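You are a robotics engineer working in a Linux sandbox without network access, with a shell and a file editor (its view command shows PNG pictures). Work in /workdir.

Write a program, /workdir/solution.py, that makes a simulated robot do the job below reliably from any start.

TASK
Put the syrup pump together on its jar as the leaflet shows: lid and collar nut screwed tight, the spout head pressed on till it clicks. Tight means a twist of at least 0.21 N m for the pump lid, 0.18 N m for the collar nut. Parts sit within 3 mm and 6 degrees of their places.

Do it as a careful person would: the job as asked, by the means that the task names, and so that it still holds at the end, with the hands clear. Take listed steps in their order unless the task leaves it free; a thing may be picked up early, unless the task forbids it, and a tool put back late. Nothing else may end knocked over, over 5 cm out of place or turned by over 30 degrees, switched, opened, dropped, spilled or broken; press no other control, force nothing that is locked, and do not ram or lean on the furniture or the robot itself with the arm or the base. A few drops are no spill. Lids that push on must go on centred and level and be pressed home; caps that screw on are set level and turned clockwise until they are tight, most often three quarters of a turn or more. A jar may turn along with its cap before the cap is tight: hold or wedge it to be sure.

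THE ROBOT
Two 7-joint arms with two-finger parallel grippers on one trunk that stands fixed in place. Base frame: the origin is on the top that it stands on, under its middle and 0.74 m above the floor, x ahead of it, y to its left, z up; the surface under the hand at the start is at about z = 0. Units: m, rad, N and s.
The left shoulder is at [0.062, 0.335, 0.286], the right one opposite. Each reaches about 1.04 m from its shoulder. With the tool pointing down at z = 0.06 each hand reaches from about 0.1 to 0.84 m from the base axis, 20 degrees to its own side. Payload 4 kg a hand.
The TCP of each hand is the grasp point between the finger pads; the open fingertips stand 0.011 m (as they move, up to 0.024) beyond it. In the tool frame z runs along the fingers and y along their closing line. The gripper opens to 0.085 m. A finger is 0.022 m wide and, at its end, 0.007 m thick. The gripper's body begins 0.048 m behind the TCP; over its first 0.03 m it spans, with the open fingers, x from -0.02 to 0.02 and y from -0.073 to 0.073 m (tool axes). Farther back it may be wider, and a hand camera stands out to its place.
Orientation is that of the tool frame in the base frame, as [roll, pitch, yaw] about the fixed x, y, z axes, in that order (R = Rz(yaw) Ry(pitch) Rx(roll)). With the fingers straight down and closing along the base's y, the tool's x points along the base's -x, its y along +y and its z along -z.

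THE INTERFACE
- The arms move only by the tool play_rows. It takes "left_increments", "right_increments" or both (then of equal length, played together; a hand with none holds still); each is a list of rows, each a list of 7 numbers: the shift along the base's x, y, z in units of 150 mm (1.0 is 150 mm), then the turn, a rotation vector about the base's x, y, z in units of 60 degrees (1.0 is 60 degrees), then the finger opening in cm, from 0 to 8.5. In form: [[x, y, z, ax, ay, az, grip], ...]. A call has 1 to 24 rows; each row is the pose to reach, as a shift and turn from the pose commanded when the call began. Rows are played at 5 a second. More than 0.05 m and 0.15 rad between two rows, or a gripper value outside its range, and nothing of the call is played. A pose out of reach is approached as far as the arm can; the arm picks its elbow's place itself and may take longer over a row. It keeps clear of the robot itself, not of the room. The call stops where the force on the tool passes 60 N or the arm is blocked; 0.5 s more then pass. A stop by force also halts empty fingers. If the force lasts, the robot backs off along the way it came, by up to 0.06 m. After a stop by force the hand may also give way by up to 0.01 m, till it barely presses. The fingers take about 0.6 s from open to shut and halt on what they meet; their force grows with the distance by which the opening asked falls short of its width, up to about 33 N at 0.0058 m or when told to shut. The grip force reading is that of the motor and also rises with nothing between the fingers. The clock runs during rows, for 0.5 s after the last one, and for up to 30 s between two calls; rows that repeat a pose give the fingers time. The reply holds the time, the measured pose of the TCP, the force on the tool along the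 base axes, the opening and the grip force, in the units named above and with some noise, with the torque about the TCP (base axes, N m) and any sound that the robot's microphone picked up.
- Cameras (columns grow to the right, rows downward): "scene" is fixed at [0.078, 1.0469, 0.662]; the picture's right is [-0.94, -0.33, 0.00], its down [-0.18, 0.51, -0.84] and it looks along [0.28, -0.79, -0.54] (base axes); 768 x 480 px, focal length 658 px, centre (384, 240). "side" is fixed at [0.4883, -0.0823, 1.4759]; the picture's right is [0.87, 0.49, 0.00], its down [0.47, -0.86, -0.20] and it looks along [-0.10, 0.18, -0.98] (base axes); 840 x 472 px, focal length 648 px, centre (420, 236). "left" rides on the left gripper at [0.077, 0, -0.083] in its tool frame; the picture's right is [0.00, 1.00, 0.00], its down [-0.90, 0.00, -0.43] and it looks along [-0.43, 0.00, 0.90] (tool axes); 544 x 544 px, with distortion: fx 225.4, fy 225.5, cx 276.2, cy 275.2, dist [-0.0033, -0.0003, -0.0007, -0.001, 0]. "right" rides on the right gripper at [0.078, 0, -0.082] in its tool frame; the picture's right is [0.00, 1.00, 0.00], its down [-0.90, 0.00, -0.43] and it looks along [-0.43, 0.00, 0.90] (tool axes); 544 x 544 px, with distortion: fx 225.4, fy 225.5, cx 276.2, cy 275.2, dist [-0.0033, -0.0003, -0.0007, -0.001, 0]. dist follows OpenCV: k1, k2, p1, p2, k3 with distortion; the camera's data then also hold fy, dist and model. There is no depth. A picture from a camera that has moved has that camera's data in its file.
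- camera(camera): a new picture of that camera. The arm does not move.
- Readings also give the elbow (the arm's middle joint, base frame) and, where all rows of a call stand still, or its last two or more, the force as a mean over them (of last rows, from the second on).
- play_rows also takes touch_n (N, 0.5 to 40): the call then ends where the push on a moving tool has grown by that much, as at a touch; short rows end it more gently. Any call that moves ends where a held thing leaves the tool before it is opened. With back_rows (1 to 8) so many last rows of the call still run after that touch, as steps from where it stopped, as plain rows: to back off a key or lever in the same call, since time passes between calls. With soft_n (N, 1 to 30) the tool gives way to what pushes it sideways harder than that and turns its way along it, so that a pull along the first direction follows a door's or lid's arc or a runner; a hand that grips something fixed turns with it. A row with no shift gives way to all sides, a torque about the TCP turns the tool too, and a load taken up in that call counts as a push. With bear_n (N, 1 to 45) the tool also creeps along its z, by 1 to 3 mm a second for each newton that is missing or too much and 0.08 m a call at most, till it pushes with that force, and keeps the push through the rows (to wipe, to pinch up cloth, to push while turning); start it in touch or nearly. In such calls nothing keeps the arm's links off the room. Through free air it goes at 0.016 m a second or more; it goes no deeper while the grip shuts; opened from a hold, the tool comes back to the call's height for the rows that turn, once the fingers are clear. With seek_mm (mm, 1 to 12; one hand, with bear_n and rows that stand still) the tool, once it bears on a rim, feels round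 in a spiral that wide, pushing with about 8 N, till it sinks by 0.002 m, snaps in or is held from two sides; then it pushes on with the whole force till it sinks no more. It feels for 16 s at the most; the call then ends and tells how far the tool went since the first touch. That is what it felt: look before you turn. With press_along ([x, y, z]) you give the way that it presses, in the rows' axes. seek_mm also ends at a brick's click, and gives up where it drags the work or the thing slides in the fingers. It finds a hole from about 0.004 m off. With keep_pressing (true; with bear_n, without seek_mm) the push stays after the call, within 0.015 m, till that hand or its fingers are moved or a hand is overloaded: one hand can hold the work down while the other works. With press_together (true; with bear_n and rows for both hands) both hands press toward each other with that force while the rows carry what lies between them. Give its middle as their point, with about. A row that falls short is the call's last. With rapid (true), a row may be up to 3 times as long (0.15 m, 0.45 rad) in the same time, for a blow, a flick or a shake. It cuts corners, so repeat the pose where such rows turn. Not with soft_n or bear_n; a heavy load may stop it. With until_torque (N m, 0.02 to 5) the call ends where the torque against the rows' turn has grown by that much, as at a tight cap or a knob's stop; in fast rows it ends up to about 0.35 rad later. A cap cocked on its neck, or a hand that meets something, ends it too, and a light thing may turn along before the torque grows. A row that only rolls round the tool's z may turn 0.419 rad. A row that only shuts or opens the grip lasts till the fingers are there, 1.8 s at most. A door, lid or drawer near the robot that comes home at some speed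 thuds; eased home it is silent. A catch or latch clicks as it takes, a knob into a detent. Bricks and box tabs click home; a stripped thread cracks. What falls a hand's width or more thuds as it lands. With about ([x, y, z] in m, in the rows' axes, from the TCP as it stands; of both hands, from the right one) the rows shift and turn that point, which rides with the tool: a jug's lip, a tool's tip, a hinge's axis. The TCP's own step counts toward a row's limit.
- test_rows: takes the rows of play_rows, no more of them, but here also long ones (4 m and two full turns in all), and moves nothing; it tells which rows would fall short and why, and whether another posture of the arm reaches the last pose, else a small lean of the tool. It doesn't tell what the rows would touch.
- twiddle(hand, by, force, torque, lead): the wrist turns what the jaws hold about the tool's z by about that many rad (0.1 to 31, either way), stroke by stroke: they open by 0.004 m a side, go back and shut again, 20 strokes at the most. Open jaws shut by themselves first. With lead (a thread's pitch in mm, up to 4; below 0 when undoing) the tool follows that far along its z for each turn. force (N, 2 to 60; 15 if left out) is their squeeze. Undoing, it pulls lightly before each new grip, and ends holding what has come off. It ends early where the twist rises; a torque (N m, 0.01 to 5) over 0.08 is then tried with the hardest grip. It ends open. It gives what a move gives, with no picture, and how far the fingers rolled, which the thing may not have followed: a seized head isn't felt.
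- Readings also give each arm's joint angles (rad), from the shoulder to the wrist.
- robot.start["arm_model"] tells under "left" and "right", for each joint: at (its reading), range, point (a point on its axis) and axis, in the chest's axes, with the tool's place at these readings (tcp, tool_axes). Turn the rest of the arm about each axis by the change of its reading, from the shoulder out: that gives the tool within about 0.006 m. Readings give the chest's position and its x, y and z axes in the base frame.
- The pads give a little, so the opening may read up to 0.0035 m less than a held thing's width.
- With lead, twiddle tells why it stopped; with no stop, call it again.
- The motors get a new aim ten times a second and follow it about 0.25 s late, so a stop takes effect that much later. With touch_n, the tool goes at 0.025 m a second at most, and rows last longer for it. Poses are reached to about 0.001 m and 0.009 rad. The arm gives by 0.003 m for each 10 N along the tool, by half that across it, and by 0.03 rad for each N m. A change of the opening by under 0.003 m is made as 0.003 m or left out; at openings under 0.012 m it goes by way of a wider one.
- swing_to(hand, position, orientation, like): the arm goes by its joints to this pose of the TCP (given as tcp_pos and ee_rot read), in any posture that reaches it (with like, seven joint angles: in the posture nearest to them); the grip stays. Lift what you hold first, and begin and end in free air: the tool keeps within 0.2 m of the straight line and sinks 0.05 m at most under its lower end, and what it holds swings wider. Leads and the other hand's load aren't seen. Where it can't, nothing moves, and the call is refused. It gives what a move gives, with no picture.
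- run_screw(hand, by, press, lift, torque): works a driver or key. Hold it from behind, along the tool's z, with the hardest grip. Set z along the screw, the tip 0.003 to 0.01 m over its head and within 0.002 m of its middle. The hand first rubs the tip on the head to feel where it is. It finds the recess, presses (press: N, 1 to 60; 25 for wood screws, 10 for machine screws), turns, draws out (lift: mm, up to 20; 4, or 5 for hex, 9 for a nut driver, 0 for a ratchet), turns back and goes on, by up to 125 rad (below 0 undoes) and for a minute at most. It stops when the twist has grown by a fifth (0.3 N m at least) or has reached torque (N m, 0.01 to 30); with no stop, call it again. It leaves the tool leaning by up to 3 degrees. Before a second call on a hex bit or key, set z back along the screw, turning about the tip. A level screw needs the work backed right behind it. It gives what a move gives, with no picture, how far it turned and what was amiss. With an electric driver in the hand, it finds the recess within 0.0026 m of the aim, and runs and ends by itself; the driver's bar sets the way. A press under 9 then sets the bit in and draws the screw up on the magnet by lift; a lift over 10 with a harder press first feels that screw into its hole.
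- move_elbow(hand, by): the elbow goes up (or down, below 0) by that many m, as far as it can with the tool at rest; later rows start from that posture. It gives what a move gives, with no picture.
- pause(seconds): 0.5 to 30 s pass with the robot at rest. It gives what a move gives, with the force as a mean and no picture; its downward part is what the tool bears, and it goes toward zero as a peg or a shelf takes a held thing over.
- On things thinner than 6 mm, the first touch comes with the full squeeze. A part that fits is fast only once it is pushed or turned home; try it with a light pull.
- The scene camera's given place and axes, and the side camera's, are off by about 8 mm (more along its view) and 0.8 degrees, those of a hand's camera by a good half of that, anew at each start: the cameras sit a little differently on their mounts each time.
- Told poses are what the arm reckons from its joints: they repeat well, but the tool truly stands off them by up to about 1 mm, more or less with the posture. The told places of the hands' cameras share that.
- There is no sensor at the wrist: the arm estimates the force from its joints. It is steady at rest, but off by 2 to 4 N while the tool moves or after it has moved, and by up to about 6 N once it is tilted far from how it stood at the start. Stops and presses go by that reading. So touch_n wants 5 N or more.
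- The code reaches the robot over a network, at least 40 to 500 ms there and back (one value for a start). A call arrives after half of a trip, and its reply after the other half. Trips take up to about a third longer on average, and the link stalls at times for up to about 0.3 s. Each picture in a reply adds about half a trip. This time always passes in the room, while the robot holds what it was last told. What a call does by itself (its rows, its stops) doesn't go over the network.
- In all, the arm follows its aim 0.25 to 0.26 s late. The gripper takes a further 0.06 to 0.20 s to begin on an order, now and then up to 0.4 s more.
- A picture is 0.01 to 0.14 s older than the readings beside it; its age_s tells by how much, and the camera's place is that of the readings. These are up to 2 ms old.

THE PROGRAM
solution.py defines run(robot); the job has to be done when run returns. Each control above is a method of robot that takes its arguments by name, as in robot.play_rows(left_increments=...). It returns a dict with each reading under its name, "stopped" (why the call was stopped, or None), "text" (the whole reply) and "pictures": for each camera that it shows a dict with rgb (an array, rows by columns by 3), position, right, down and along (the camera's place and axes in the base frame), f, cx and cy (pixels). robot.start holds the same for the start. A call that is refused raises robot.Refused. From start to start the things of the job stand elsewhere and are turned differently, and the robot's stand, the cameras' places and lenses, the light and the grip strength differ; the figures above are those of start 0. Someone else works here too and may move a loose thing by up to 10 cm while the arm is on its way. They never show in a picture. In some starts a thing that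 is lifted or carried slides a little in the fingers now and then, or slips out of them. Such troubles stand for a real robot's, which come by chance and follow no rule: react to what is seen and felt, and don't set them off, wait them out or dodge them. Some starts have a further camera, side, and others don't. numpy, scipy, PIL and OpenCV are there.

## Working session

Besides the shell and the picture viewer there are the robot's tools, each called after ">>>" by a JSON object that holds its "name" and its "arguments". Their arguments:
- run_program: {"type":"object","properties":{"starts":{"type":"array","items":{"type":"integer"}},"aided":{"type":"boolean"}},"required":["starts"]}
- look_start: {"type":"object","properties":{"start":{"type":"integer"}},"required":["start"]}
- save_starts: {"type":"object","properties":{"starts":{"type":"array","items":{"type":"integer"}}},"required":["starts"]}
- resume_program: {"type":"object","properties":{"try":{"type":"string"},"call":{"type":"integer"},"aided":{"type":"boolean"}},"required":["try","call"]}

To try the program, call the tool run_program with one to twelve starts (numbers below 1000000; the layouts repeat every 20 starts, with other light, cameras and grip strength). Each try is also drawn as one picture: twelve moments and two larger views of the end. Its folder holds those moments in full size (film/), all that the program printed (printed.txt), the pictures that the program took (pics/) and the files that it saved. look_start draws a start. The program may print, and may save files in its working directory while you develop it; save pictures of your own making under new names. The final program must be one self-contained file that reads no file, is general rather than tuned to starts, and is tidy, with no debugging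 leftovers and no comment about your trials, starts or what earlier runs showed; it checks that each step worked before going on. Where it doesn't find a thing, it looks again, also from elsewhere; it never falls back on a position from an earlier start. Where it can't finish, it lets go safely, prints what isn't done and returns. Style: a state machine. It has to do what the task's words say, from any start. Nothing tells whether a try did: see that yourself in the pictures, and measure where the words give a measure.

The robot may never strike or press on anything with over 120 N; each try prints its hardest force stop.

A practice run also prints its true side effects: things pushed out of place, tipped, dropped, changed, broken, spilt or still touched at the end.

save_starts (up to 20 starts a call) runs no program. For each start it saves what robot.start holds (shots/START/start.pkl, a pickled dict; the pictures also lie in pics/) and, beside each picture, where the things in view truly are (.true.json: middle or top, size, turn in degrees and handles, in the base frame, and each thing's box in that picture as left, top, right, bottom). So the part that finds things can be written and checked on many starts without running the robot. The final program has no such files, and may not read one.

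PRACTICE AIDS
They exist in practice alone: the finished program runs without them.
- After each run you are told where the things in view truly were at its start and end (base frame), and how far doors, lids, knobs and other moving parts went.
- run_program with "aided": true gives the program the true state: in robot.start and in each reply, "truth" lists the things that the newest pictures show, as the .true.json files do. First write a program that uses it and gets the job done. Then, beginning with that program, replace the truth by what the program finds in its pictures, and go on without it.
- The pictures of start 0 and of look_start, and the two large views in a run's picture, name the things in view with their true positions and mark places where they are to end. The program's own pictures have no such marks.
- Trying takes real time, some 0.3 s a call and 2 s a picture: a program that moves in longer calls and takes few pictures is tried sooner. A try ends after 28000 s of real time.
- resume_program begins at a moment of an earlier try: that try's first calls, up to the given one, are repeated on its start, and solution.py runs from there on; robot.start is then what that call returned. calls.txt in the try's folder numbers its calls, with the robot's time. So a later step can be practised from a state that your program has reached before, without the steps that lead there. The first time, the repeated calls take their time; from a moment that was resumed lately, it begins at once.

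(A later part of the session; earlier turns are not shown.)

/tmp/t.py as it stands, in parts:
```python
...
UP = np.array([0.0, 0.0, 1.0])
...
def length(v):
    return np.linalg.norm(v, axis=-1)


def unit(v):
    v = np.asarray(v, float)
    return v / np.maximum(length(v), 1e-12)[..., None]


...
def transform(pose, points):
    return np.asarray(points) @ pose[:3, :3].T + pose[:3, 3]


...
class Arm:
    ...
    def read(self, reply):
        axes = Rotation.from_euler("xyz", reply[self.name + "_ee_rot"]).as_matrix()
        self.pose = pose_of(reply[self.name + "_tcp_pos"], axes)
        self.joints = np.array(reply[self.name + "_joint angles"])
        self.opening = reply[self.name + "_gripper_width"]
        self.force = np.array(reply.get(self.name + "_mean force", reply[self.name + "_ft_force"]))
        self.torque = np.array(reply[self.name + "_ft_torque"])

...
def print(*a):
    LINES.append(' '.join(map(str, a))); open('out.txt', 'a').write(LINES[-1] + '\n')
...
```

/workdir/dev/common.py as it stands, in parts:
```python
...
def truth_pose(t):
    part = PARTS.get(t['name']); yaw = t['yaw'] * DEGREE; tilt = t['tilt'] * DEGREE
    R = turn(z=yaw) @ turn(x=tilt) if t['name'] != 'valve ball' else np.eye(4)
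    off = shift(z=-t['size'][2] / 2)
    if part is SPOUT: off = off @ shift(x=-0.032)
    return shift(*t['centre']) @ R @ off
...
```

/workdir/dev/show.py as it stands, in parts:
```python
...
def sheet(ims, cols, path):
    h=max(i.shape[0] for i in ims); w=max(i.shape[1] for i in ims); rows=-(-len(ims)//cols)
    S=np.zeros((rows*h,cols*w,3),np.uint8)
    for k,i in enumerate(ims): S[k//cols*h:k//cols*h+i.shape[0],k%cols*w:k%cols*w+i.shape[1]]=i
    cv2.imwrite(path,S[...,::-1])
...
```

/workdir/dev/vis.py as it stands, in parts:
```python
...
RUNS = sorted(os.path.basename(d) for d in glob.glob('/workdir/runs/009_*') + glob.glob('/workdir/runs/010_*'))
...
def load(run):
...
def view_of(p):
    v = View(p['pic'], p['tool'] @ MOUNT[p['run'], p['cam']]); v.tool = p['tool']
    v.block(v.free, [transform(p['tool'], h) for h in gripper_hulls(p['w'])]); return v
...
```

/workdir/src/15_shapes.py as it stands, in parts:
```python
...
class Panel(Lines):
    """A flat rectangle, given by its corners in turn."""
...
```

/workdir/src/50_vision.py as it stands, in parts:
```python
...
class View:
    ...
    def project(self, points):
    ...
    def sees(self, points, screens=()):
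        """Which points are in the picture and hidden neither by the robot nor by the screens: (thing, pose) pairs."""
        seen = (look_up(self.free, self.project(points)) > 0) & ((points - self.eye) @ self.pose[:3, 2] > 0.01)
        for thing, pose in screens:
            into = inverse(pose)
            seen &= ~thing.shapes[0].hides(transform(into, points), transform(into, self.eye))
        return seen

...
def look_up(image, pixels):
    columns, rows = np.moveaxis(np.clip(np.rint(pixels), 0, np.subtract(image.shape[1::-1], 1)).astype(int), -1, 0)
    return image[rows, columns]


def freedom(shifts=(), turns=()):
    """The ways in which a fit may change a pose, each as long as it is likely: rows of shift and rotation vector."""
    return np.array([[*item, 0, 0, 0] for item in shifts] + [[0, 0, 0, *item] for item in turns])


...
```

```bash
cd /workdir && cat dev/old_parts.py dev/exp3.py dev/common.py dev/mock.py dev/show.py build.py
```

```text
# ----------------------------------------------------------------------------
# The things of the job. A part's frame has its origin in the middle of its foot, z up as it is built in.
# ----------------------------------------------------------------------------

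class Part:
    """A turned part: its outline as (radius, height) corners, the band that the fingers take, and its seat's height."""

    def __init__(self, name, outline, band=(0, 0, 0), seat=0.0, slant=0):
        self.name = name
        self.outline = np.array(outline) / 1000
        self.width, self.band_low, self.band_high = np.array(band) / 1000
        self.seat, self.slant = seat / 1000, slant * DEGREE
        self.radius, self.height = self.outline.max(axis=0)
        self.drums = [(max(r0, r1), z0, z1) for (r0, z0), (r1, z1) in zip(self.outline, self.outline[1:]) if z1 > z0]

    def solids(self, pose):
        return [Cylinder(pose, *drum) for drum in self.drums]

    def spheres(self):
        """Rows of x, y, z and radius that roughly cover the part."""
        rows = []
        for radius, low, high in self.drums:
            size = min(radius, max((high - low) / 2, 0.005))
            count = int(np.ceil((high - low) / (2 * size)))
            for z in np.linspace(low + size, high - size, count) if count > 1 else [(low + high) / 2]:
                around = heading(np.arange(8) * np.pi / 4) * (radius - size) if radius > size else np.zeros((1, 3))
                rows.extend((x, y, z, size) for x, y, _ in around)
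        return np.array(rows)


JAR = Part("syrup jar", [(0, 0), (66, 0), (66, 5), (55, 12), (55, 115), (53, 115), (53, 8), (0, 8)])
LID = Part("pump lid", [(59, 0), (59, 14), (26, 14), (26, 28), (20, 28), (20, 43), (16, 43), (16, 0)], (52, 17, 28), 105, 30)
BARREL = Part("pump barrel", [(0, 0), (5, 0), (5, 48), (14, 58), (14, 130), (18, 130), (18, 139), (11, 139), (11, 60)], (28, 92, 125), 18, 90)
BALL = Part("valve ball", [(0, 0), (7, 0), (7, 14), (0, 14)], (14, 1.6, 9), 84, 45)
SPRING = Part("pump spring", [(8.5, 0), (10.5, 0), (10.5, 45), (8.5, 45)], (21, 26, 45), 86, 90)
PLUNGER = Part("pump plunger", [(0, 0), (10.5, 0), (10.5, 16), (5, 16), (5, 92), (0, 92)], (10, 64, 92), 131, 90)
BUSH = Part("guide bush", [(5.5, 0), (10.5, 0), (10.5, 8), (17, 8), (17, 11), (8.75, 11), (8.75, 25), (5.5, 25)], (17.5, 12.5, 25), 149, 15)
NUT = Part("collar nut", [(20.5, 0), (26, 0), (26, 27), (9.5, 27), (9.5, 23), (20.5, 23)], (52, 10, 27), 145, 15)
RING = Part("portion ring", [(5.5, 0), (12, 0), (12, 16), (5.5, 16)], (24, 2.5, 16), 174, 15)
SPOUT = Part("spout head", [(5, 0), (19, 0), (19, 26), (0, 26)], (38, 6, 26), 210, 15)
STEPS = [LID, BARREL, BALL, SPRING, PLUNGER, BUSH, NUT, RING, SPOUT]


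def rack_solids(pose):
    """The drain rack's plate and pegs; its x points to the tall socket."""
    pegs = [(0.085, 0.014, 0.054), (0.025, 0.016, 0.018), (-0.030, 0.009, 0.022), (-0.085, 0.010, 0.024)]
    return [Box(pose, (-0.11, -0.035, 0), (0.11, 0.035, 0.008)),
            *[Cylinder(pose @ shift(x), radius, 0, top) for x, radius, top in pegs]]


def leaflet_solids(pose):
    """The leaflet's sloping sheet, which faces -y, and its prop."""
    sheet = pose @ shift(y=-0.096) @ turn(x=55 * DEGREE)
    return [Box(sheet, (-0.21, 0, -0.01), (0.21, 0.325, 0.002)), Box(pose, (-0.21, 0, 0), (0.21, 0.097, 0.13))]


class World:
    """Where the things are thought to be, as solids to keep clear of."""

    def __init__(self, arms):
        self.poses = {}
        self.solids = {arm.name: [Cylinder(pose_of(arm.base), 0.05, 0, 0.30)] for arm in arms}
        self.solids["mast"] = [Cylinder(np.eye(4), 0.055, 0, 0.1), Box(np.eye(4), (-0.1, -0.04, 0.07), (0.085, 0.04, 0.115)),
                               Cylinder(shift(z=0.1) @ turn(y=-15 * DEGREE), 0.03, 0, 1.0)]
        self.solids["table"] = [Box(np.eye(4), (-2, -2, -1), (2, 2, 0))]

    def put(self, part, pose):
        self.poses[part] = pose
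        self.solids[part] = part.solids(pose)
        if part is SPOUT:
            self.solids[part].append(Box(pose, (0, -0.006, 0.004), (0.083, 0.006, 0.024)))

    def take(self, part):
        self.poses.pop(part, None)
        self.solids.pop(part, None)

    def distance(self, points, skip=()):
        return np.min([solid.distance(points) for key, solids in self.solids.items() if key not in skip
                       for solid in solids], axis=0)


DEBUG = False
PAD_HALF = 0.011
SPINS = np.arange(24) * np.pi / 12


def holds_for(part, pose):
    """Tool poses in the part's frame that pinch its band, and what each costs."""
    lying = lean_of(pose) > 30 * DEGREE
    level = np.arctan2(pose[2, 1], pose[2, 0])
    holds, costs = [], []
    depth = min(PAD_HALF, transform(pose, (0, 0, part.band_low))[2] - 0.002) if lying else PAD_HALF
    for tilt in np.arange(-6, 7) * 15 * DEGREE:
        if part is BARREL and abs(tilt) < 0.7: continue
        tip = shift(np.sign(tilt) * (PAD_HALF * np.cos(tilt) - depth), 0, part.band_low + PAD_HALF * abs(np.sin(tilt)))
        hold = tip @ POINT_DOWN @ turn(y=tilt) @ shift(z=-tip_depth(part.width))
        for dz in ((0, -0.016, -0.032) if part is BARREL else (0,)):
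          for spin in ([level + a + b for a in (0, np.pi) for b in (0, 0.15, -0.15, 0.3, -0.3)] if lying else SPINS):
            holds.append(turn(z=spin) @ shift(z=dz) @ hold)
            costs.append(0.5 * abs(abs(tilt) - 60 * DEGREE) + 0.5 * (tilt < 0) - 20 * dz + 3 * abs(np.sin(spin - level)) if lying else 2.5 * abs(tilt))
    return np.array(holds), np.array(costs)


def tilt_of(hold):
    return np.arccos(np.clip(-hold[2, 2], -1, 1))


class Exp:
    def __init__(s, robot):
        s.spy = Spy(robot); s.rig = Rig(s.spy); s.world = World(s.rig.arms); s.pl = Planner(s.rig, s.world); s.see()
        L = s.spy.truth.get('leaflet')
        if L:
            T = truth_pose(L); back = T[:3, 1]; k = np.argmax(np.abs(back[:2])); sg = np.sign(back[k])
            edge = max(sg * transform(T, [(x, 0.097, 0)])[0, k] for x in (-0.21, 0.21))
            s.world.solids['wall'] = [Box(turn(z=np.arctan2(*(sg * np.eye(2)[k])[::-1])), (edge + 0.01, -2, -1), (3, 2, 3))]

    def see(s, skip=()):
        s.spy.truth.update({t['name']: t for t in s.spy.last.get('truth', [])})
        truth_world(s.world, [t for t in s.spy.truth.values() if t['name'] not in skip])
        for p, T in list(s.world.poses.items()):
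            if lean_of(T) < 0.05 and p is not SPOUT: s.world.put(p, pose_of(T[:3, 3]))

    def tr(s, part):
        s.spy.truth.update({t['name']: t for t in s.spy.last.get('truth', [])}); t = s.spy.truth[part.name]
        return f"{part.name} c={t['centre']} z={t['foot_top_z']} yaw={t['yaw']} tilt={t['tilt']}"

    def inhand(s, arm, part, tag):
        s.tr(part); t = s.spy.truth[part.name]
        print('  ', tag, 'in hand', (transform(inverse(arm.pose), t['centre']) * 1000).round(1), 'tilt', t['tilt'], 'w', arm.opening, '#%d' % s.spy.n)

    def plan(s, part, targets, slant):
        pl, world = s.pl, s.world; pose = world.poses[part]
        holds, cost = holds_for(part, pose); G = pose @ holds
        op = min(0.085, part.width + 0.012)
        room = np.min([pl.hand_clearance(G @ shift(z=-d), op, skip=[part, 'table']) for d in (0, 0.02, 0.05)], axis=0)
        low = np.minimum(pl.hand_clearance(G, part.width, skip=[k for k in world.solids if k != 'table']), pl.hand_clearance(G, op, skip=[k for k in world.solids if k != part]))
        ok = (room > 0.002) & (low > -0.0006) & (np.array([tilt_of(h) for h in holds]) < slant + 0.01)
        if part is BARREL and DEBUG: print([(round(tilt_of(h)/DEGREE), round(r*1000), round(l*1000), round(c,1), [round(pl.ease(a, g[None]@shift(z=-0.05), g[None])[0],1) for a in s.rig.arms]) for h,r,l,c,g in zip(holds,room,low,cost,G) if l>-0.002])
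        if not ok.any(): return None
        out = []
        for arm in s.rig.arms:
            c = np.full(len(G), np.inf); c[ok] = pl.ease(arm, G[ok] @ shift(z=-0.05), G[ok]) + 60 * np.maximum(0, 0.015 - room[ok]) + cost[ok]
            for i in np.argsort(c)[:10]:
                if not np.isfinite(c[i]): break
                P = targets @ holds[i]
                d = pl.ease(arm, shift(z=0.02 + (part.height if part in (BARREL, PLUNGER) else 0.07)) @ P, P) + np.where(pl.hand_clearance(P, op, skip=[part] + s.fitted) > 0.004, 0, np.inf)
                d += 0.1 * length(gap(np.tile(G[i], (len(P), 1, 1)), P)[1]) + 1.5 * length(G[i, :3, 3] - arm.base)
                j = np.argmin(d)
                if np.isfinite(d[j]): out.append((c[i] + d[j], arm.name, i, arm, holds[i], targets[j]))
        return min(out, key=lambda o: o[:3])[3:] if out else None

    def park(s, arm, busy=None, poses=()):
        C = np.array([pose_of(arm.base + heading(az) * r + UP * 0.45) @ turn(z=az + np.pi) @ POINT_DOWN for r in (0.25, 0.34) for az in np.arange(-6, 7) * np.pi / 12])
        J, good = arm.postures(C); J, good = J[:, 0], good[:, 0]
        cost = np.where(good, s.pl.strain(arm, J, alone=True), np.inf) + 0.5 * length(C[:, :3, 3] - arm.aim[:3, 3])
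        cost[s.pl.hand_clearance(C, 0.085) < 0.025] = np.inf
        if busy:
            K, g = busy.postures(np.array(poses)); K = K[g]; P, pts, _ = busy.forward(K); cen, rad = busy.link_spheres(pts)
            cen = np.concatenate([cen, (P @ shift(z=-0.09))[:, None, :3, 3]], axis=1).reshape(-1, 3); rad = np.tile(np.r_[rad, 0.11], len(K))
            P, pts, _ = arm.forward(J); own, orad = arm.link_spheres(pts)
            own = np.concatenate([own, (P @ shift(z=-0.09))[:, None, :3, 3]], axis=1); orad = np.r_[orad, 0.11]
            apart = (length(own[:, :, None] - cen) - orad[:, None] - rad).min(axis=(1, 2)); cost += 20 * np.maximum(0, 0.12 - apart)
        goal = C[np.argmin(cost)]
        if length(gap(arm.aim, goal)[0]) > 0.01: s.pl.travel(arm, goal)

    def sweep(s, arm, opening):
        angles = np.arange(1, 41) * 0.14; pl = s.pl
        paths = np.array([[arm.aim @ turn(z=sg * a) for a in angles] for sg in (-1, 1)])
        track, _ = pl.follow(arm, np.tile(arm.joints, (2, 1)), paths); J = track.reshape(-1, 7)
        ok = (arm.slack(J) > min(0.2, arm.slack(arm.joints) - 0.02)) & (pl.arm_clearance(arm, J) > min(0.03, pl.arm_clearance(arm, arm.joints[None])[0] - 0.003)) & (pl.hand_clearance(paths.reshape(-1, 4, 4), opening, skip=s.fitted) > 0.008)
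        return [np.argmin(np.r_[o, False]) for o in ok.reshape(2, -1)]

    def screw(s, arm, part, torque):
        rig = s.rig; total = 0
        for stroke in range(14):
            back, n = s.sweep(arm, part.width + 0.014); n = min(n, 24)
            if n > 2:
                start = arm.aim
                path = [shift(z=-0.004 * k * 0.14 / 6.283) @ start @ turn(z=k * 0.14) for k in range(1, n + 1)]
                whole, r = rig.play({arm: path}, until_torque=torque); total += wrap(yaw_of(start) - yaw_of(arm.pose) - 2) + 2
                print('  stroke', round(total, 2), s.tr(part), 'jar', s.spy.truth['syrup jar']['yaw'], s.spy.st(arm))
                if r['stopped']:
                    for k in range(2):
                        start = arm.aim; whole, r = rig.play({arm: [start @ turn(z=k * 0.03) for k in range(1, 20)]}, until_torque=torque + 0.1)
                        print('  slow', round(wrap(yaw_of(start) - yaw_of(arm.pose)), 2), s.tr(part), 'jar', s.spy.truth['syrup jar']['yaw'], s.spy.st(arm))
                    return
            rig.set_fingers(arm, part.width + 0.014)
            back, n = s.sweep(arm, part.width + 0.014); back = min(back, 24) * 0.14; start = arm.aim
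            if back < 0.3: print('   no sweep'); return
            rig.play({arm: [start @ turn(z=-a) for a in np.linspace(0, back, int(back / 0.3) + 2)[1:]]}); rig.set_fingers(arm, 0)

    def survey(s):
        rig, pl = s.rig, s.pl; sg = {a: 1 if a.name == 'left' else -1 for a in rig.arms}
        un = {a: np.sign(a.joints[6]) * np.sign(a.axes[6, 2]) for a in rig.arms}
        for i, (x, y, z, yaw) in enumerate([(0.36, 0.22, 0.36, 0), (0.33, 0.2, 0.36, 1), (0.38, 0.24, 0.36, 2), (0.30, 0.2, 0.36, 3)]):
            s.spy.tag = 'survey%d' % i
            goals = {a: shift(x, sg[a] * y, z) @ turn(z=-un[a] * yaw * np.pi / 2) @ POINT_DOWN for a in rig.arms}
            try:
                rows = {a: pl.way(a, g) for a, g in goals.items()}
                if any(r is None for r in rows.values()):
                    for a, g in goals.items(): pl.travel(a, g)
                else: rig.play(rows)
            except Setback as e: print(s.spy.tag, e)
            for a in rig.arms: rig.picture(a); s.see()

    def step(s, part):
        rig, pl, world, spy = s.rig, s.pl, s.world, s.spy
        s.see(); jar = pose_of(world.poses[JAR][:3, 3] * (1, 1, 0)); jyaw = spy.truth['syrup jar']['yaw'] * DEGREE
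        targets = np.array([jar @ shift(z=part.seat) @ turn(z=a) for a in (SPINS if part is not SPOUT else [jyaw])])
        lift = {BARREL: 0.06, BALL: 0.085, SPRING: 0.04}.get(part, 0)
        plan = s.plan(part, shift(z=lift) @ targets, part.slant); final = plan is not None
        if not final:
            spots = [jar @ shift(*(heading(a) * r)) for a in np.arange(12) * np.pi / 6 for r in (0.15, 0.22)]
            spots = [T for T in spots if world.distance(T[:3, 3] + UP * 0.02, skip=['table', part]) > part.radius + 0.05 and 0.2 < T[0, 3] < 0.6 and abs(T[1, 3]) < 0.3]
            plan = s.plan(part, np.array([T @ turn(z=a) for T in spots for a in SPINS[::3]]), 9)
            if plan is None: raise Setback('no plan for ' + part.name)
        arm, hold, target = plan; oth = rig.other(arm); G = world.poses[part] @ hold
        print('==', part.name, arm.name, 'tilt', round(tilt_of(hold) / DEGREE), 'final', final, 't', spy.last['clock'], '#%d' % spy.n)
        s.park(oth, arm, [G, target @ hold, shift(z=0.12) @ target @ hold])
        arm.order = min(0.085, part.width + 0.012); before = world.poses[part]
        H = G @ shift(-0.035, 0, -0.07)
        if pl.hand_clearance(np.array([H, G @ shift(-0.02, 0, -0.06)]), arm.order).min() < 0.015 or pl.way(arm, H, [G @ shift(z=-0.05), G]) is None: H = G @ shift(z=-0.05)
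        pl.travel(arm, H, then=[G @ shift(z=-0.05), G]); spy.tag = 'hover ' + part.name; rig.picture(arm); s.see()
        if length(world.poses[part][:3, 3] - before[:3, 3]) > 0.004: print('   moved', s.tr(part)); return False
        rig.glide(arm, G @ shift(z=-0.05), G @ shift(z=-0.015)); w, r = rig.glide(arm, G, step=0.005, touch_n=10)
        rig.set_fingers(arm, 0); s.inhand(arm, part, 'grip'); spy.tag = 'grip ' + part.name; rig.picture(arm)
        if abs(arm.opening - part.width) > 0.005:
            print('   bad grip'); rig.set_fingers(arm, part.width + 0.016); rig.glide(arm, G @ shift(z=-0.05)); return False
        world.take(part); sp = part.spheres(); arm.load = np.column_stack([transform(inverse(hold), sp[:, :3]), sp[:, 3]])
        rig.glide(arm, shift(z=0.04) @ arm.aim); s.inhand(arm, part, 'lift')
        top = max([world.poses[p][2, 3] + p.height for p in s.fitted]) if final else 0
        over = shift(z=top + 0.012 - target[2, 3]) @ target @ hold
        side = unit((over[:3, 0] * 0.078 - over[:3, 2] * 0.1) * (1, 1, 0)) * -0.05
        if final:
            pl.travel(arm, moved(over, side + UP * 0.02), then=[over, target @ hold]); s.inhand(arm, part, 'look'); spy.tag = 'look ' + part.name; rig.picture(arm)
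            s.see(skip=[part.name]); d = (world.poses[JAR][:3, 3] - jar[:3, 3]) * (1, 1, 0); over, target = moved(over, d), moved(target, d)
            rig.glide(arm, over)
        else: pl.travel(arm, over, then=[target @ hold])
        s.inhand(arm, part, 'over'); spy.tag = 'over ' + part.name; rig.picture(arm)
        if arm.opening < part.width - 0.005:
            print('   LOST', s.tr(part)); arm.load = np.zeros((0, 4)); rig.call('pause', seconds=2); print('   ', s.tr(part)); spy.tag = 'lost ' + part.name; rig.picture(arm); return False
        off = np.array(spy.truth[part.name]['centre']) - transform(arm.pose @ inverse(hold), [0.032 * (part is SPOUT), 0, part.height / 2])
        if length(off) > 0.002: print('   SLID', (off * 1000).round(1)); over, target = moved(over, -off), moved(target, -off); rig.glide(arm, over)
        end = target @ hold
        if final:
            path = between(over, shift(z=-lift - 0.012) @ end, 80); room = pl.hand_clearance(path, part.width + 0.004, skip=[PLUNGER])
            end = path[np.argmax(np.r_[room < 0.002, True]) - 1]
        else: end = shift(z=-0.003) @ end
        w, r = rig.glide(arm, end, step=0.004, touch_n=8); print('   down', s.tr(part), spy.st(arm)); s.inhand(arm, part, 'down'); spy.tag = 'down ' + part.name; rig.picture(arm)
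        if final and part in (LID, NUT): s.screw(arm, part, 0.3)
        if final and part is SPOUT:
            for f in (15, 25, 35, 45):
                rig.play({arm: [arm.aim] * 6}, bear_n=f); print('   press', f, s.tr(part), s.tr(PLUNGER), spy.st(arm))
                if 'snap' in spy.last['text']: break
            rig.glide(arm, shift(z=0.004) @ arm.aim)
        rig.set_fingers(arm, part.width + 0.016); arm.load = np.zeros((0, 4))
        rig.glide(arm, arm.aim @ shift(z=-0.03), shift(z=0.04) @ arm.aim @ shift(z=-0.03)); spy.tag = 'after ' + part.name; rig.picture(arm); print('   after', s.tr(part))
        return final

    def run(s):
        s.fitted = [JAR]
        s.survey()
        for a in s.rig.arms: s.park(a)
        for part in STEPS:
            for attempt in range(4):
                try:
                    if s.step(part): break
                except Setback as e:
                    print('SETBACK', e)
                    if any(len(a.load) for a in s.rig.arms): raise
            else: raise Setback('gave up')
            s.fitted.append(part)
        for part in STEPS: print(s.tr(part))


def run(robot):
    e = Exp(robot)
    try: e.run()
    except Setback as err: print('SETBACK', err)
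    finally:
        e.spy.save(); builtins.print(' ; '.join(l.strip()[:90] for l in LINES if any(k in l for k in ('SLID', 'LOST', 'moved', 'bad grip', 'SETBACK', 'no sweep', 'heard', 'reach')))[:900])
import builtins
LINES = []
def print(*a):
    LINES.append(' '.join(map(str, a))); open('out.txt', 'a').write(LINES[-1] + '\n')


import pickle, time
PARTS = {p.name: p for p in THINGS}
def truth_pose(t):
    part = PARTS.get(t['name']); yaw = t['yaw'] * DEGREE; tilt = t['tilt'] * DEGREE
    R = turn(z=yaw) @ turn(x=tilt) if t['name'] != 'valve ball' else np.eye(4)
    off = shift(z=-t['size'][2] / 2)
    if part is SPOUT: off = off @ shift(x=-0.032)
    return shift(*t['centre']) @ R @ off
def truth_world(world, truth):
    for t in truth:
        T = truth_pose(t)
        if t['name'] in PARTS: world.put(PARTS[t['name']], T)
        elif t['name'] == 'drain rack': world.solids['rack'] = rack_solids(T)
        elif t['name'] == 'leaflet': world.solids['leaflet'] = leaflet_solids(T)
STD = ('clock','_tcp_pos','_ee_rot','_ft_force','_ft_torque','_gripper_width','_grip_force','_joint angles','_elbow','chest','joints allow','mean force','stops so far','taken')
class Spy:
    """Wraps the robot: logs every call."""
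    def __init__(s, robot, strip=False):
        s.robot = robot; s.Refused = robot.Refused; s.start = robot.start; s.log = []; s.n = 0; s.tag = ''; s.last = robot.start
        s.truth = {t['name']: t for t in robot.start.get('truth', [])}
        s.log.append(dict(n=0, call='start', tag='', args={}, reply=robot.start))
    def __getattr__(s, name):
        f = getattr(s.robot, name)
        def g(**kw):
            s.n += 1
            try: r = f(**kw)
            except s.Refused as e:
                print('   #%d refused %s %s' % (s.n, name, e)); raise
            if 'clock' in r: s.last = r
            if name == 'camera': s.truth.update({t['name']: t for t in r.get('truth', [])})
            s.log.append(dict(n=s.n, call=name, tag=s.tag, args=kw, reply=r))
            ex = [l for l in r['text'].split('\n') if not any(k in l.split(':')[0] for k in STD)]
            if ex: print('   #%d %s: %s' % (s.n, name, ' | '.join(ex)))
            return r
        return g
    def st(s, arm):
        l = s.last; h = arm.name
        return f"#{s.n} t={l['clock']} p={l[h+'_tcp_pos']} yaw={l[h+'_ee_rot'][2]} q7={l[h+'_joint angles'][6]} F={l[h+'_ft_force']} T={l[h+'_ft_torque']} w={l[h+'_gripper_width']} g={l[h+'_grip_force']}"
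    def save(s): pickle.dump(s.log, open('log.pkl', 'wb'))
"""Kinematic stand-in for the robot (no physics) to test planning offline."""
import pickle, json, glob
class Mock:
    class Refused(Exception): pass
    def __init__(s, i):
        s.start = pickle.load(open(f'/workdir/shots/{i}/start.pkl', 'rb')); th = {}
        for f in glob.glob(f'/workdir/shots/{i}/pics/*.true.json'):
            for t in json.load(open(f))['things']: th[t['name']] = t
        if 'leaflet' not in th: th['leaflet'] = dict(name='leaflet', centre=[0.76, -0.335, 0.133], size=[0.42, 0.193, 0.265], yaw=180, tilt=0)
        s.start['truth'] = list(th.values()); s.arms = {n: Arm(n, s.start) for n in ('left', 'right')}
        s.q = {n: a.joints for n, a in s.arms.items()}; s.T = {n: a.pose for n, a in s.arms.items()}; s.w = {n: 0.085 for n in s.arms}; s.clock = 0; s.swings = 0; s.elbows = 0
    def reply(s, text=''):
        r = dict(stopped=None, text=text or 'clock: 0', clock=round(s.clock, 1), pictures={}, truth=s.start['truth'])
        for n in s.arms:
            r.update({n + '_tcp_pos': s.T[n][:3, 3].round(4).tolist(), n + '_ee_rot': Rotation.from_matrix(s.T[n][:3, :3]).as_euler('xyz').round(4).tolist(), n + '_joint angles': s.q[n].round(3).tolist(),
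                      n + '_gripper_width': s.w[n], n + '_ft_force': [0, 0, 0], n + '_ft_torque': [0, 0, 0], n + '_grip_force': 0})
        return r
    def play_rows(s, **kw):
        text = ''
        for n, a in s.arms.items():
            rows = kw.get(n + '_increments')
            if rows is None: continue
            T0 = s.T[n]; m = len(rows)
            for r in np.array(rows):
                T = moved(T0, r[:3] * 0.15, r[3:6] * np.pi / 3); d, w = gap(s.T[n], T)
                if length(d) > 0.05 or length(w) > 0.15: raise s.Refused(f'row too long {length(d)} {length(w)}')
                q, ok = a.solve(s.q[n][None], T[None], 6)
                if a.slack(q)[0] < 0 or length(gap(a.forward(q)[0][0], T)[0]) > 0.002: text = 'out of reach'; break
                s.q[n], s.T[n], s.w[n] = q[0], T, r[6] / 100
        s.clock += 0.2 * m + 0.8
        return s.reply(text)
    def swing_to(s, hand, position, orientation, like):
        s.clock += 3 + 3 * np.abs(s.q[hand] - like).max(); s.q[hand] = np.array(like); s.swings += 1
        s.T[hand] = pose_of(position, Rotation.from_euler('xyz', orientation).as_matrix()); return s.reply()
    def move_elbow(s, hand, by):
        q, g = s.arms[hand].postures(s.T[hand][None]); s.q[hand] = min(q[g], key=lambda v: np.abs(v - s.q[hand])[4:].max()); s.clock += 3; s.elbows += 1; return s.reply()
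    def camera(s, camera): r = s.reply(); r['pictures'] = {camera: s.start['pictures'][camera]}; return r
    def twiddle(s, **kw): return s.reply()
    def pause(s, **kw): return s.reply()
import sys, pickle, numpy as np, cv2
def pics(run):
    L = pickle.load(open(f'/workdir/runs/{run}/log.pkl','rb')); out=[]; last=L[0]['reply']
    for e in L:
        r=e['reply']
        if 'clock' in r: last=r
        if e['call']=='camera':
            for k,p in r['pictures'].items(): out.append(dict(n=e['n'],tag=e['tag'],cam=k,pic=p,last=last,truth=r.get('truth')))
    return out
def sheet(ims, cols, path):
    h=max(i.shape[0] for i in ims); w=max(i.shape[1] for i in ims); rows=-(-len(ims)//cols)
    S=np.zeros((rows*h,cols*w,3),np.uint8)
    for k,i in enumerate(ims): S[k//cols*h:k//cols*h+i.shape[0],k%cols*w:k%cols*w+i.shape[1]]=i
    cv2.imwrite(path,S[...,::-1])
def label(im,t):
    im=np.ascontiguousarray(im).copy(); cv2.putText(im,t,(4,14),0,0.45,(0,0,0),3); cv2.putText(im,t,(4,14),0,0.45,(255,255,0),1); return im
if __name__=='__main__':
    P=pics(sys.argv[1])
    if len(sys.argv)==2:
        for i,p in enumerate(P): print(i,p['n'],p['tag'],p['cam'])
    else:
        idx=[int(a) for a in sys.argv[2].split(',')]
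        sheet([label(P[i]['pic']['rgb'],f"{i} {P[i]['tag']} {P[i]['cam']}") for i in idx],int(sys.argv[3]) if len(sys.argv)>3 else 3,'/workdir/view/s.png')
import sys,glob
fs=sorted(glob.glob('/workdir/src/*.py'))+sys.argv[1:]
open('/workdir/solution.py','w').write(''.join(open(f).read() for f in fs))
```

View /workdir/start0/pics/000_scene.png

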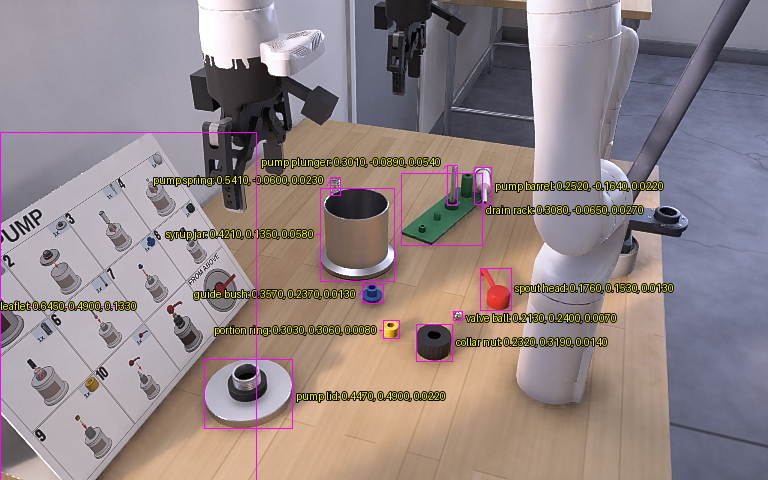

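```bash
cd /workdir && ls view pics runs; ls shots/3 shots/3/pics; cat shots/0/pics/*scene.true.json | head -60
```

```text
pics:

runs:
002_start0
003_start9
004_start9
005_start9
006_start1
006_start12
006_start16
006_start5
007_start12
007_start16
007_start8
007_start9
008_start8
009_start20
009_start34
009_start39
010_start41
010_start42
010_start43
010_start44
010_start45
010_start47
010_start49
010_start50
010_start51
010_start56

view:
a.png
b.png
s.png
s1.png
scene0.png
scene10.png
side0.png
side10.png
shots/3:
pics
start.pkl

shots/3/pics:
000_left.json
000_left.png
000_left.true.json
000_right.json
000_right.png
000_right.true.json
000_scene.json
000_scene.png
000_scene.true.json
000_side.json
000_side.png
000_side.true.json
{"time_s": 0.0, "things": [{"name": "syrup jar", "centre": [0.421, 0.135, 0.058], "size": [0.132, 0.132, 0.115], "yaw": -1.0, "tilt": 0, "foot_top_z": [0.0, 0.115], "box": [320, 188, 394, 281]}, {"name": "pump barrel", "centre": [0.252, -0.164, 0.022], "size": [0.036, 0.036, 0.139], "yaw": 13.0, "tilt": 93, "foot_top_z": [0.0, 0.044], "box": [474, 167, 491, 204]}, {"name": "valve ball", "centre": [0.213, 0.24, 0.007], "size": [0.014, 0.014, 0.014], "yaw": -9.0, "tilt": 0, "foot_top_z": [0.0, 0.014], "box": [453, 311, 462, 320]}, {"name": "pump spring", "centre": [0.541, -0.06, 0.023], "size": [0.021, 0.021, 0.045], "yaw": -37.0, "tilt": 0, "foot_top_z": [0.0, 0.045], "box": [330, 177, 340, 195]}, {"name": "pump plunger", "centre": [0.301, -0.089, 0.054], "size": [0.021, 0.021, 0.092], "yaw": -106.0, "tilt": 0, "foot_top_z": [0.008, 0.1], "box": [447, 165, 457, 205]}, {"name": "guide bush", "centre": [0.357, 0.237, 0.013], "size": [0.034, 0.034, 0.025], "yaw": 88.0, "tilt": 0, "foot_top_z": [0.0, 0.025], "box": [362, 284, 383, 303]}, {"name":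 "portion ring", "centre": [0.303, 0.306, 0.008], "size": [0.024, 0.024, 0.016], "yaw": -176.0, "tilt": 0, "foot_top_z": [0.0, 0.016], "box": [383, 320, 399, 338]}, {"name": "pump lid", "centre": [0.447, 0.49, 0.022], "size": [0.118, 0.118, 0.043], "yaw": -153.0, "tilt": 0, "foot_top_z": [0.0, 0.043], "box": [204, 359, 292, 428]}, {"name": "collar nut", "centre": [0.232, 0.319, 0.014], "size": [0.052, 0.052, 0.027], "yaw": -176.0, "tilt": 0, "foot_top_z": [0.0, 0.027], "box": [416, 324, 452, 361]}, {"name": "spout head", "centre": [0.176, 0.153, 0.013], "size": [0.102, 0.038, 0.026], "yaw": -60.0, "tilt": 0, "foot_top_z": [0.0, 0.026], "box": [480, 268, 511, 310]}, {"name": "drain rack", "centre": [0.308, -0.065, 0.027], "size": [0.22, 0.07, 0.054], "yaw": -106.0, "tilt": 0, "foot_top_z": [0.0, 0.054], "box": [401, 173, 482, 245]}, {"name": "leaflet", "centre": [0.645, 0.49, 0.133], "size": [0.42, 0.193, 0.265], "yaw": -91.0, "tilt": 0, "foot_top_z": [0.0, 0.265], "box": [0, 132, 256, 480]}]}
```

```bash
cd /workdir && cat > /tmp/l.py <<'E'
exec(open('/workdir/dev/vis.py').read())
import json
ims=[]
best=[]
for run in RUNS:
    for p in load(run):
        t=p['T'].get('leaflet')
        if t is None: continue
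        v=view_of(p); T=truth_pose(t); c=transform(T,np.array([[0.155,-0.07,0.04]]))
        if v.sees(c)[0]:
            n=T[:3,:3]@unit([0,-265,188]); d=v.eye-c[0]; best.append((length(d)/max(0.01,unit(d)@n)**.5,run,p['i']))
best.sort(); print(best[:4])
for _,run,i in best[:2]:
    p=load(run)[i]; v=view_of(p); T=truth_pose(p['T']['leaflet'])
    u,w=np.meshgrid(np.linspace(-.23,.23,920),np.linspace(.345,-.02,730))
    s=unit([0,188,264]); X=transform(T,np.array([0,-.096,.001])+u[...,None]*[1,0,0]+w[...,None]*s)
    ims.append(cv2.remap(v.rgb.astype(np.uint8),v.project(X).astype(np.float32),None,cv2.INTER_CUBIC))
sheet(ims,2,'/workdir/view/s.png')
E
python3 /tmp/l.py
```

```text
[(np.float64(0.2136361505067363), '010_start51', 9), (np.float64(0.22271589997144844), '010_start43', 8), (np.float64(0.2345480494265273), '010_start51', 8), (np.float64(0.2380305772936871), '010_start49', 10)]
```

View /workdir/view/s.png

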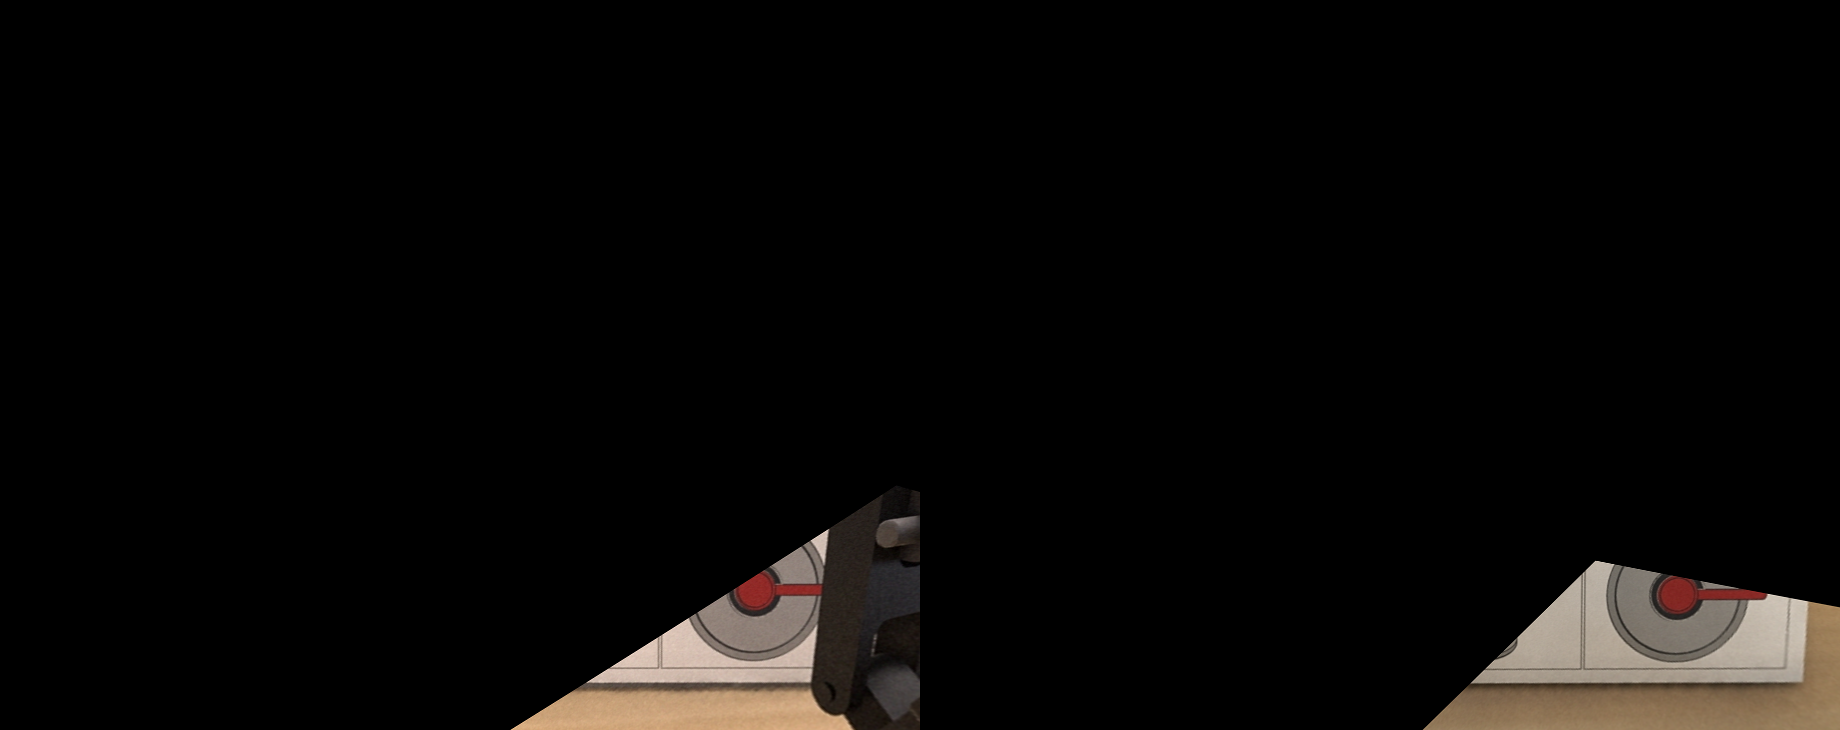

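```bash
cd /workdir && cat > /tmp/l.py <<'E'
exec(open('/workdir/dev/vis.py').read())
ims=[];best=[]
for run in RUNS:
    for p in load(run):
        t=p['T'].get('leaflet')
        if t is None: continue
        v=view_of(p); T=truth_pose(t); c=transform(T,LEAFLET.skin)
        if v.sees(c).mean()>0.97:
            n=T[:3,:3]@unit([0,-265,188]); d=v.eye-c.mean(0); best.append((length(d)/max(0.01,unit(d)@n)**.5,run,p['i']))
best.sort(); print(best[:4])
for _,run,i in best[:2]:
    p=load(run)[i]; v=view_of(p); T=truth_pose(p['T']['leaflet'])
    u,w=np.meshgrid(np.linspace(-.23,.23,921),np.linspace(.345,-.02,731))
    s=unit([0,188,264]); X=transform(T,np.array([0,-.096,.001])+u[...,None]*[1,0,0]+w[...,None]*s)
    ims.append(cv2.remap(v.rgb.astype(np.uint8),v.project(X).astype(np.float32),None,cv2.INTER_CUBIC))
sheet(ims,2,'/workdir/view/s.png')
E
python3 /tmp/l.py
```

```text
[]Traceback (most recent call last):
  File "/tmp/l.py", line 16, in <module>
    sheet(ims,2,'/workdir/view/s.png')
    ~~~~~^^^^^^^^^^^^^^^^^^^^^^^^^^^^^
  File "/workdir/dev/show.py", line 11, in sheet
    h=max(i.shape[0] for i in ims); w=max(i.shape[1] for i in ims); rows=-(-len(ims)//cols)
ValueError: max() iterable argument is empty
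```

View /workdir/view/s.png

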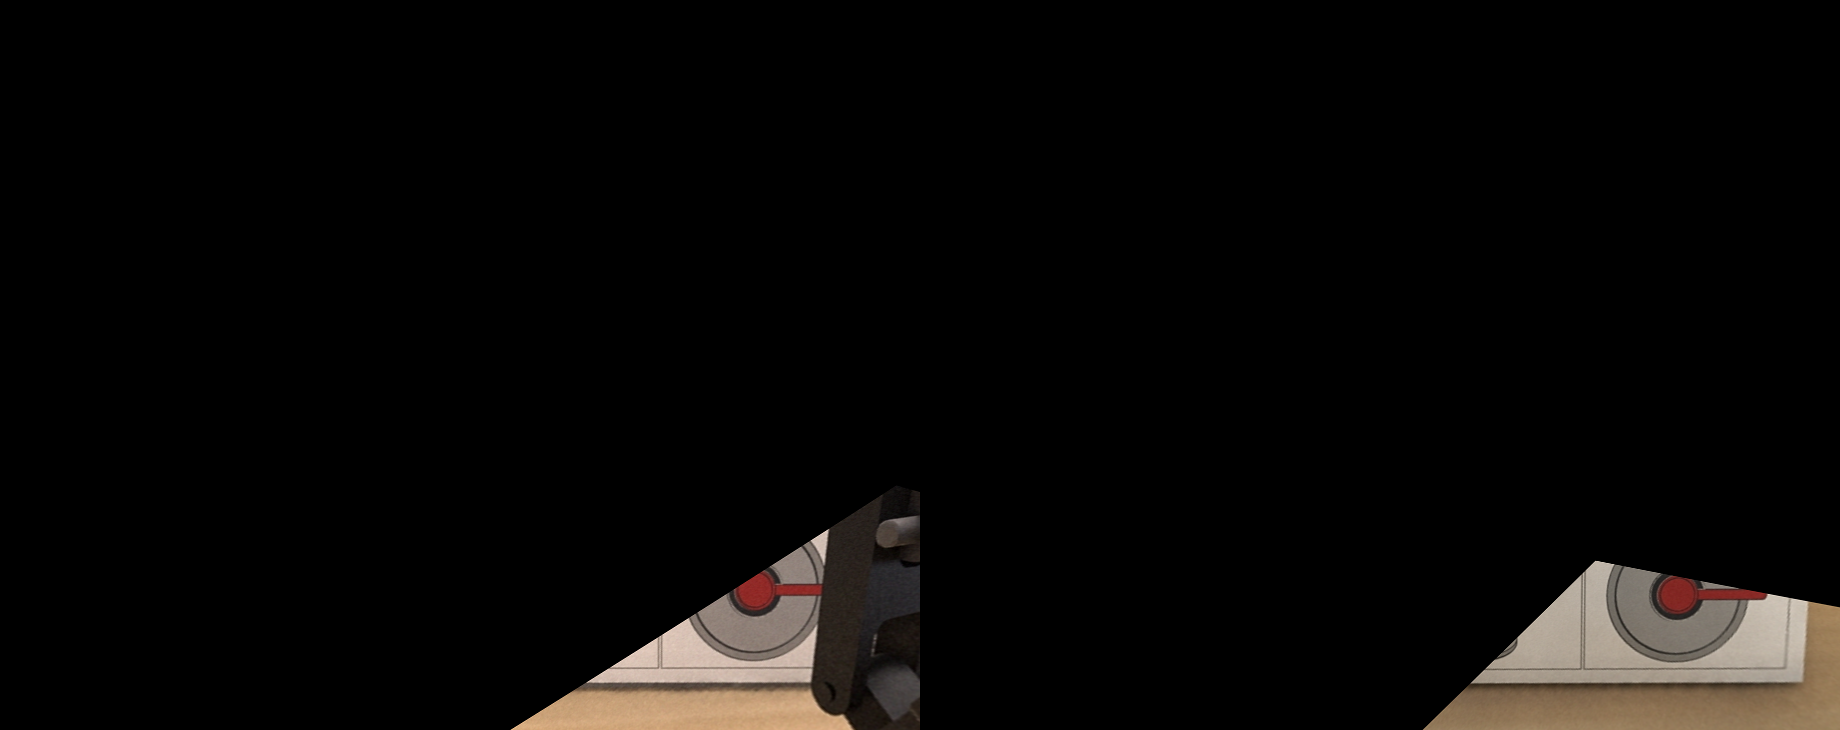

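```bash
cd /workdir && cat > /tmp/l.py <<'E'
exec(open('/workdir/dev/vis.py').read())
ims=[];best=[]
for run in RUNS:
    for p in load(run):
        t=p['T'].get('leaflet')
        if t is None: continue
        v=view_of(p); T=truth_pose(t); c=transform(T,LEAFLET.skin)
        n=T[:3,:3]@unit([0,-265,188]); d=v.eye-c.mean(0); best.append((-v.sees(c).mean()+0.3*length(d)/max(0.01,unit(d)@n)**.5,run,p['i']))
best.sort(); print(best[:4])
for _,run,i in best[:2]:
    p=load(run)[i]; v=view_of(p); T=truth_pose(p['T']['leaflet'])
    u,w=np.meshgrid(np.linspace(-.23,.23,921),np.linspace(.345,-.02,731))
    s=unit([0,188,264]); X=transform(T,np.array([0,-.096,.001])+u[...,None]*[1,0,0]+w[...,None]*s)
    ims.append(cv2.remap(v.rgb.astype(np.uint8),v.project(X).astype(np.float32),None,cv2.INTER_CUBIC))
sheet(ims,2,'/workdir/view/s.png')
E
python3 /tmp/l.py
```

```text
[(np.float64(-0.7271644844510792), '010_start44', 0), (np.float64(-0.6887492165190044), '010_start44', 4), (np.float64(-0.6575362566607323), '010_start50', 0), (np.float64(-0.648104242039622), '010_start45', 0)]
```

View /workdir/view/s.png

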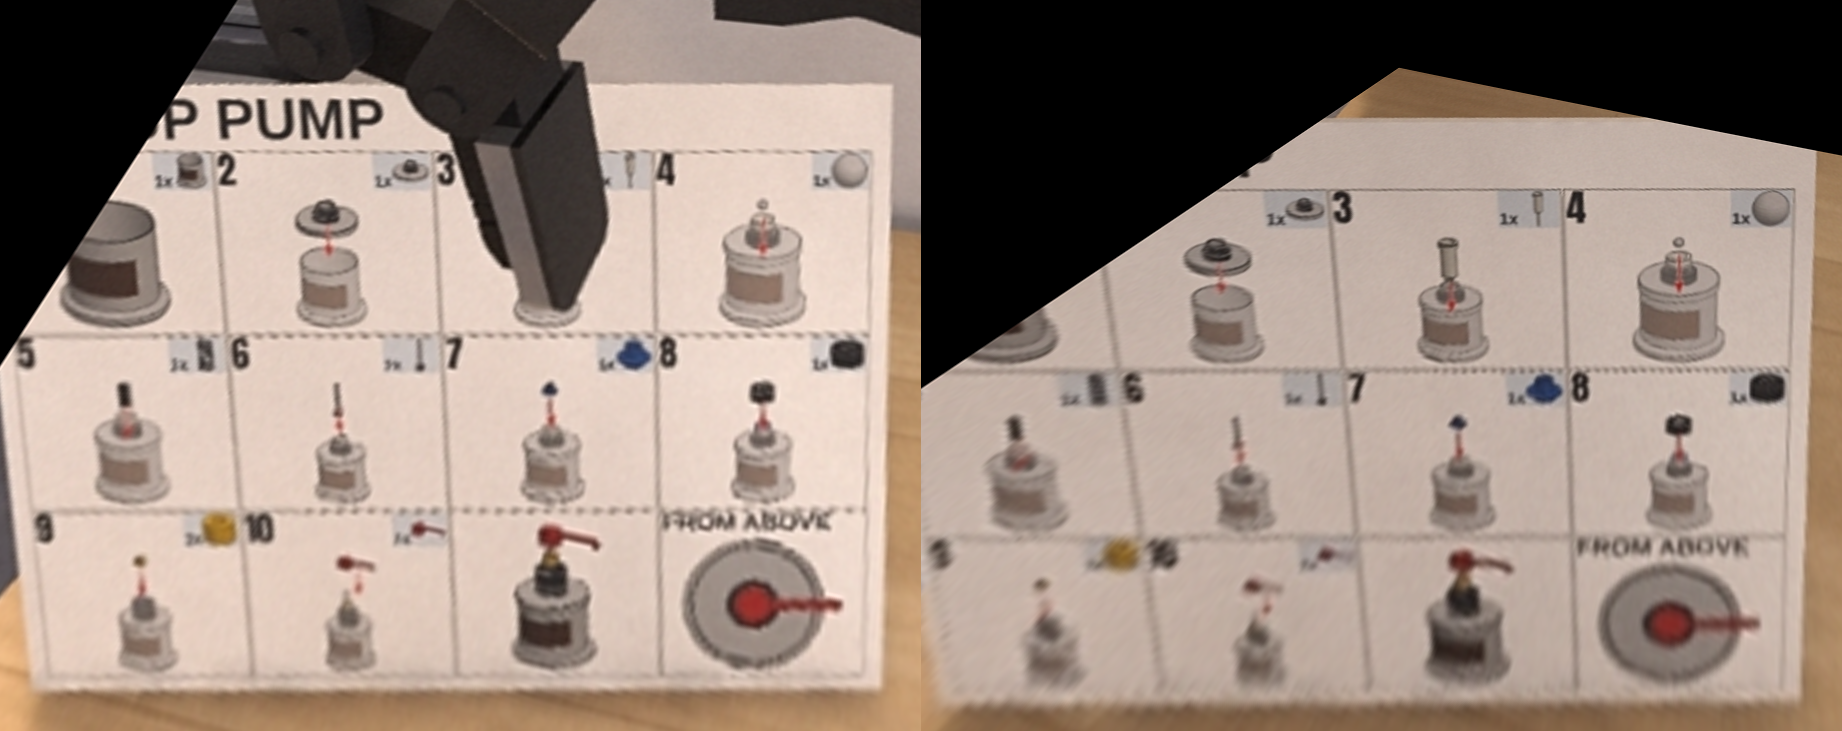

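```bash
cd /workdir && cat > /tmp/l.py <<'E'
exec(open('/workdir/dev/vis.py').read())
S=[]
for run in RUNS:
    for p in load(run):
        t=p['T'].get('leaflet')
        if t is None or not p['tag'].startswith('survey'): continue
        v=view_of(p); T=truth_pose(t)
        if v.sees(transform(T,LEAFLET.skin)).mean()>0.4: S.append((v,T))
print(len(S))
for yt in range(0,100,10):
    sh=[Panel([(-210,-96,1),(210,-96,1),(210,yt,265),(-210,yt,265)])]
    print(yt,np.mean([fit(sh,T,[v],freedom(0.002*LEVEL,[UP*0.01]),reaches=(3,2))[1] for v,T in S]).round(3))
E
python3 /tmp/l.py
```

```text
25
0 0.521
10 0.543
20 0.571
30 0.618
40 0.673
50 0.731
60 0.757
70 0.699
80 0.64
90 0.602
```

```bash
cd /workdir && cat > /tmp/l.py <<'E'
exec(open('/workdir/dev/vis.py').read())
acc=0;W=0
u,w=np.meshgrid(np.linspace(-.23,.23,921),np.linspace(.345,-.02,731))
s=unit([0,153,264]); L=np.array([0,-.096,.001])+u[...,None]*[1,0,0]+w[...,None]*s
for run in RUNS:
    for p in load(run):
        t=p['T'].get('leaflet')
        if t is None or not p['tag'].startswith('survey'): continue
        v=view_of(p); T=truth_pose(t)
        if v.sees(transform(T,LEAFLET.skin)).mean()>0.4:
            X=transform(T,L); px=v.project(X).astype(np.float32); m=look_up(v.free,px)[...,None]*1.0
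            acc=acc+m*cv2.remap(v.rgb,px,None,cv2.INTER_CUBIC); W=W+m
sheet([np.clip(acc/(W+1e-6),0,255).astype(np.uint8)],1,'/workdir/view/s.png')
E
python3 /tmp/l.py
```

```text
(no output)
```

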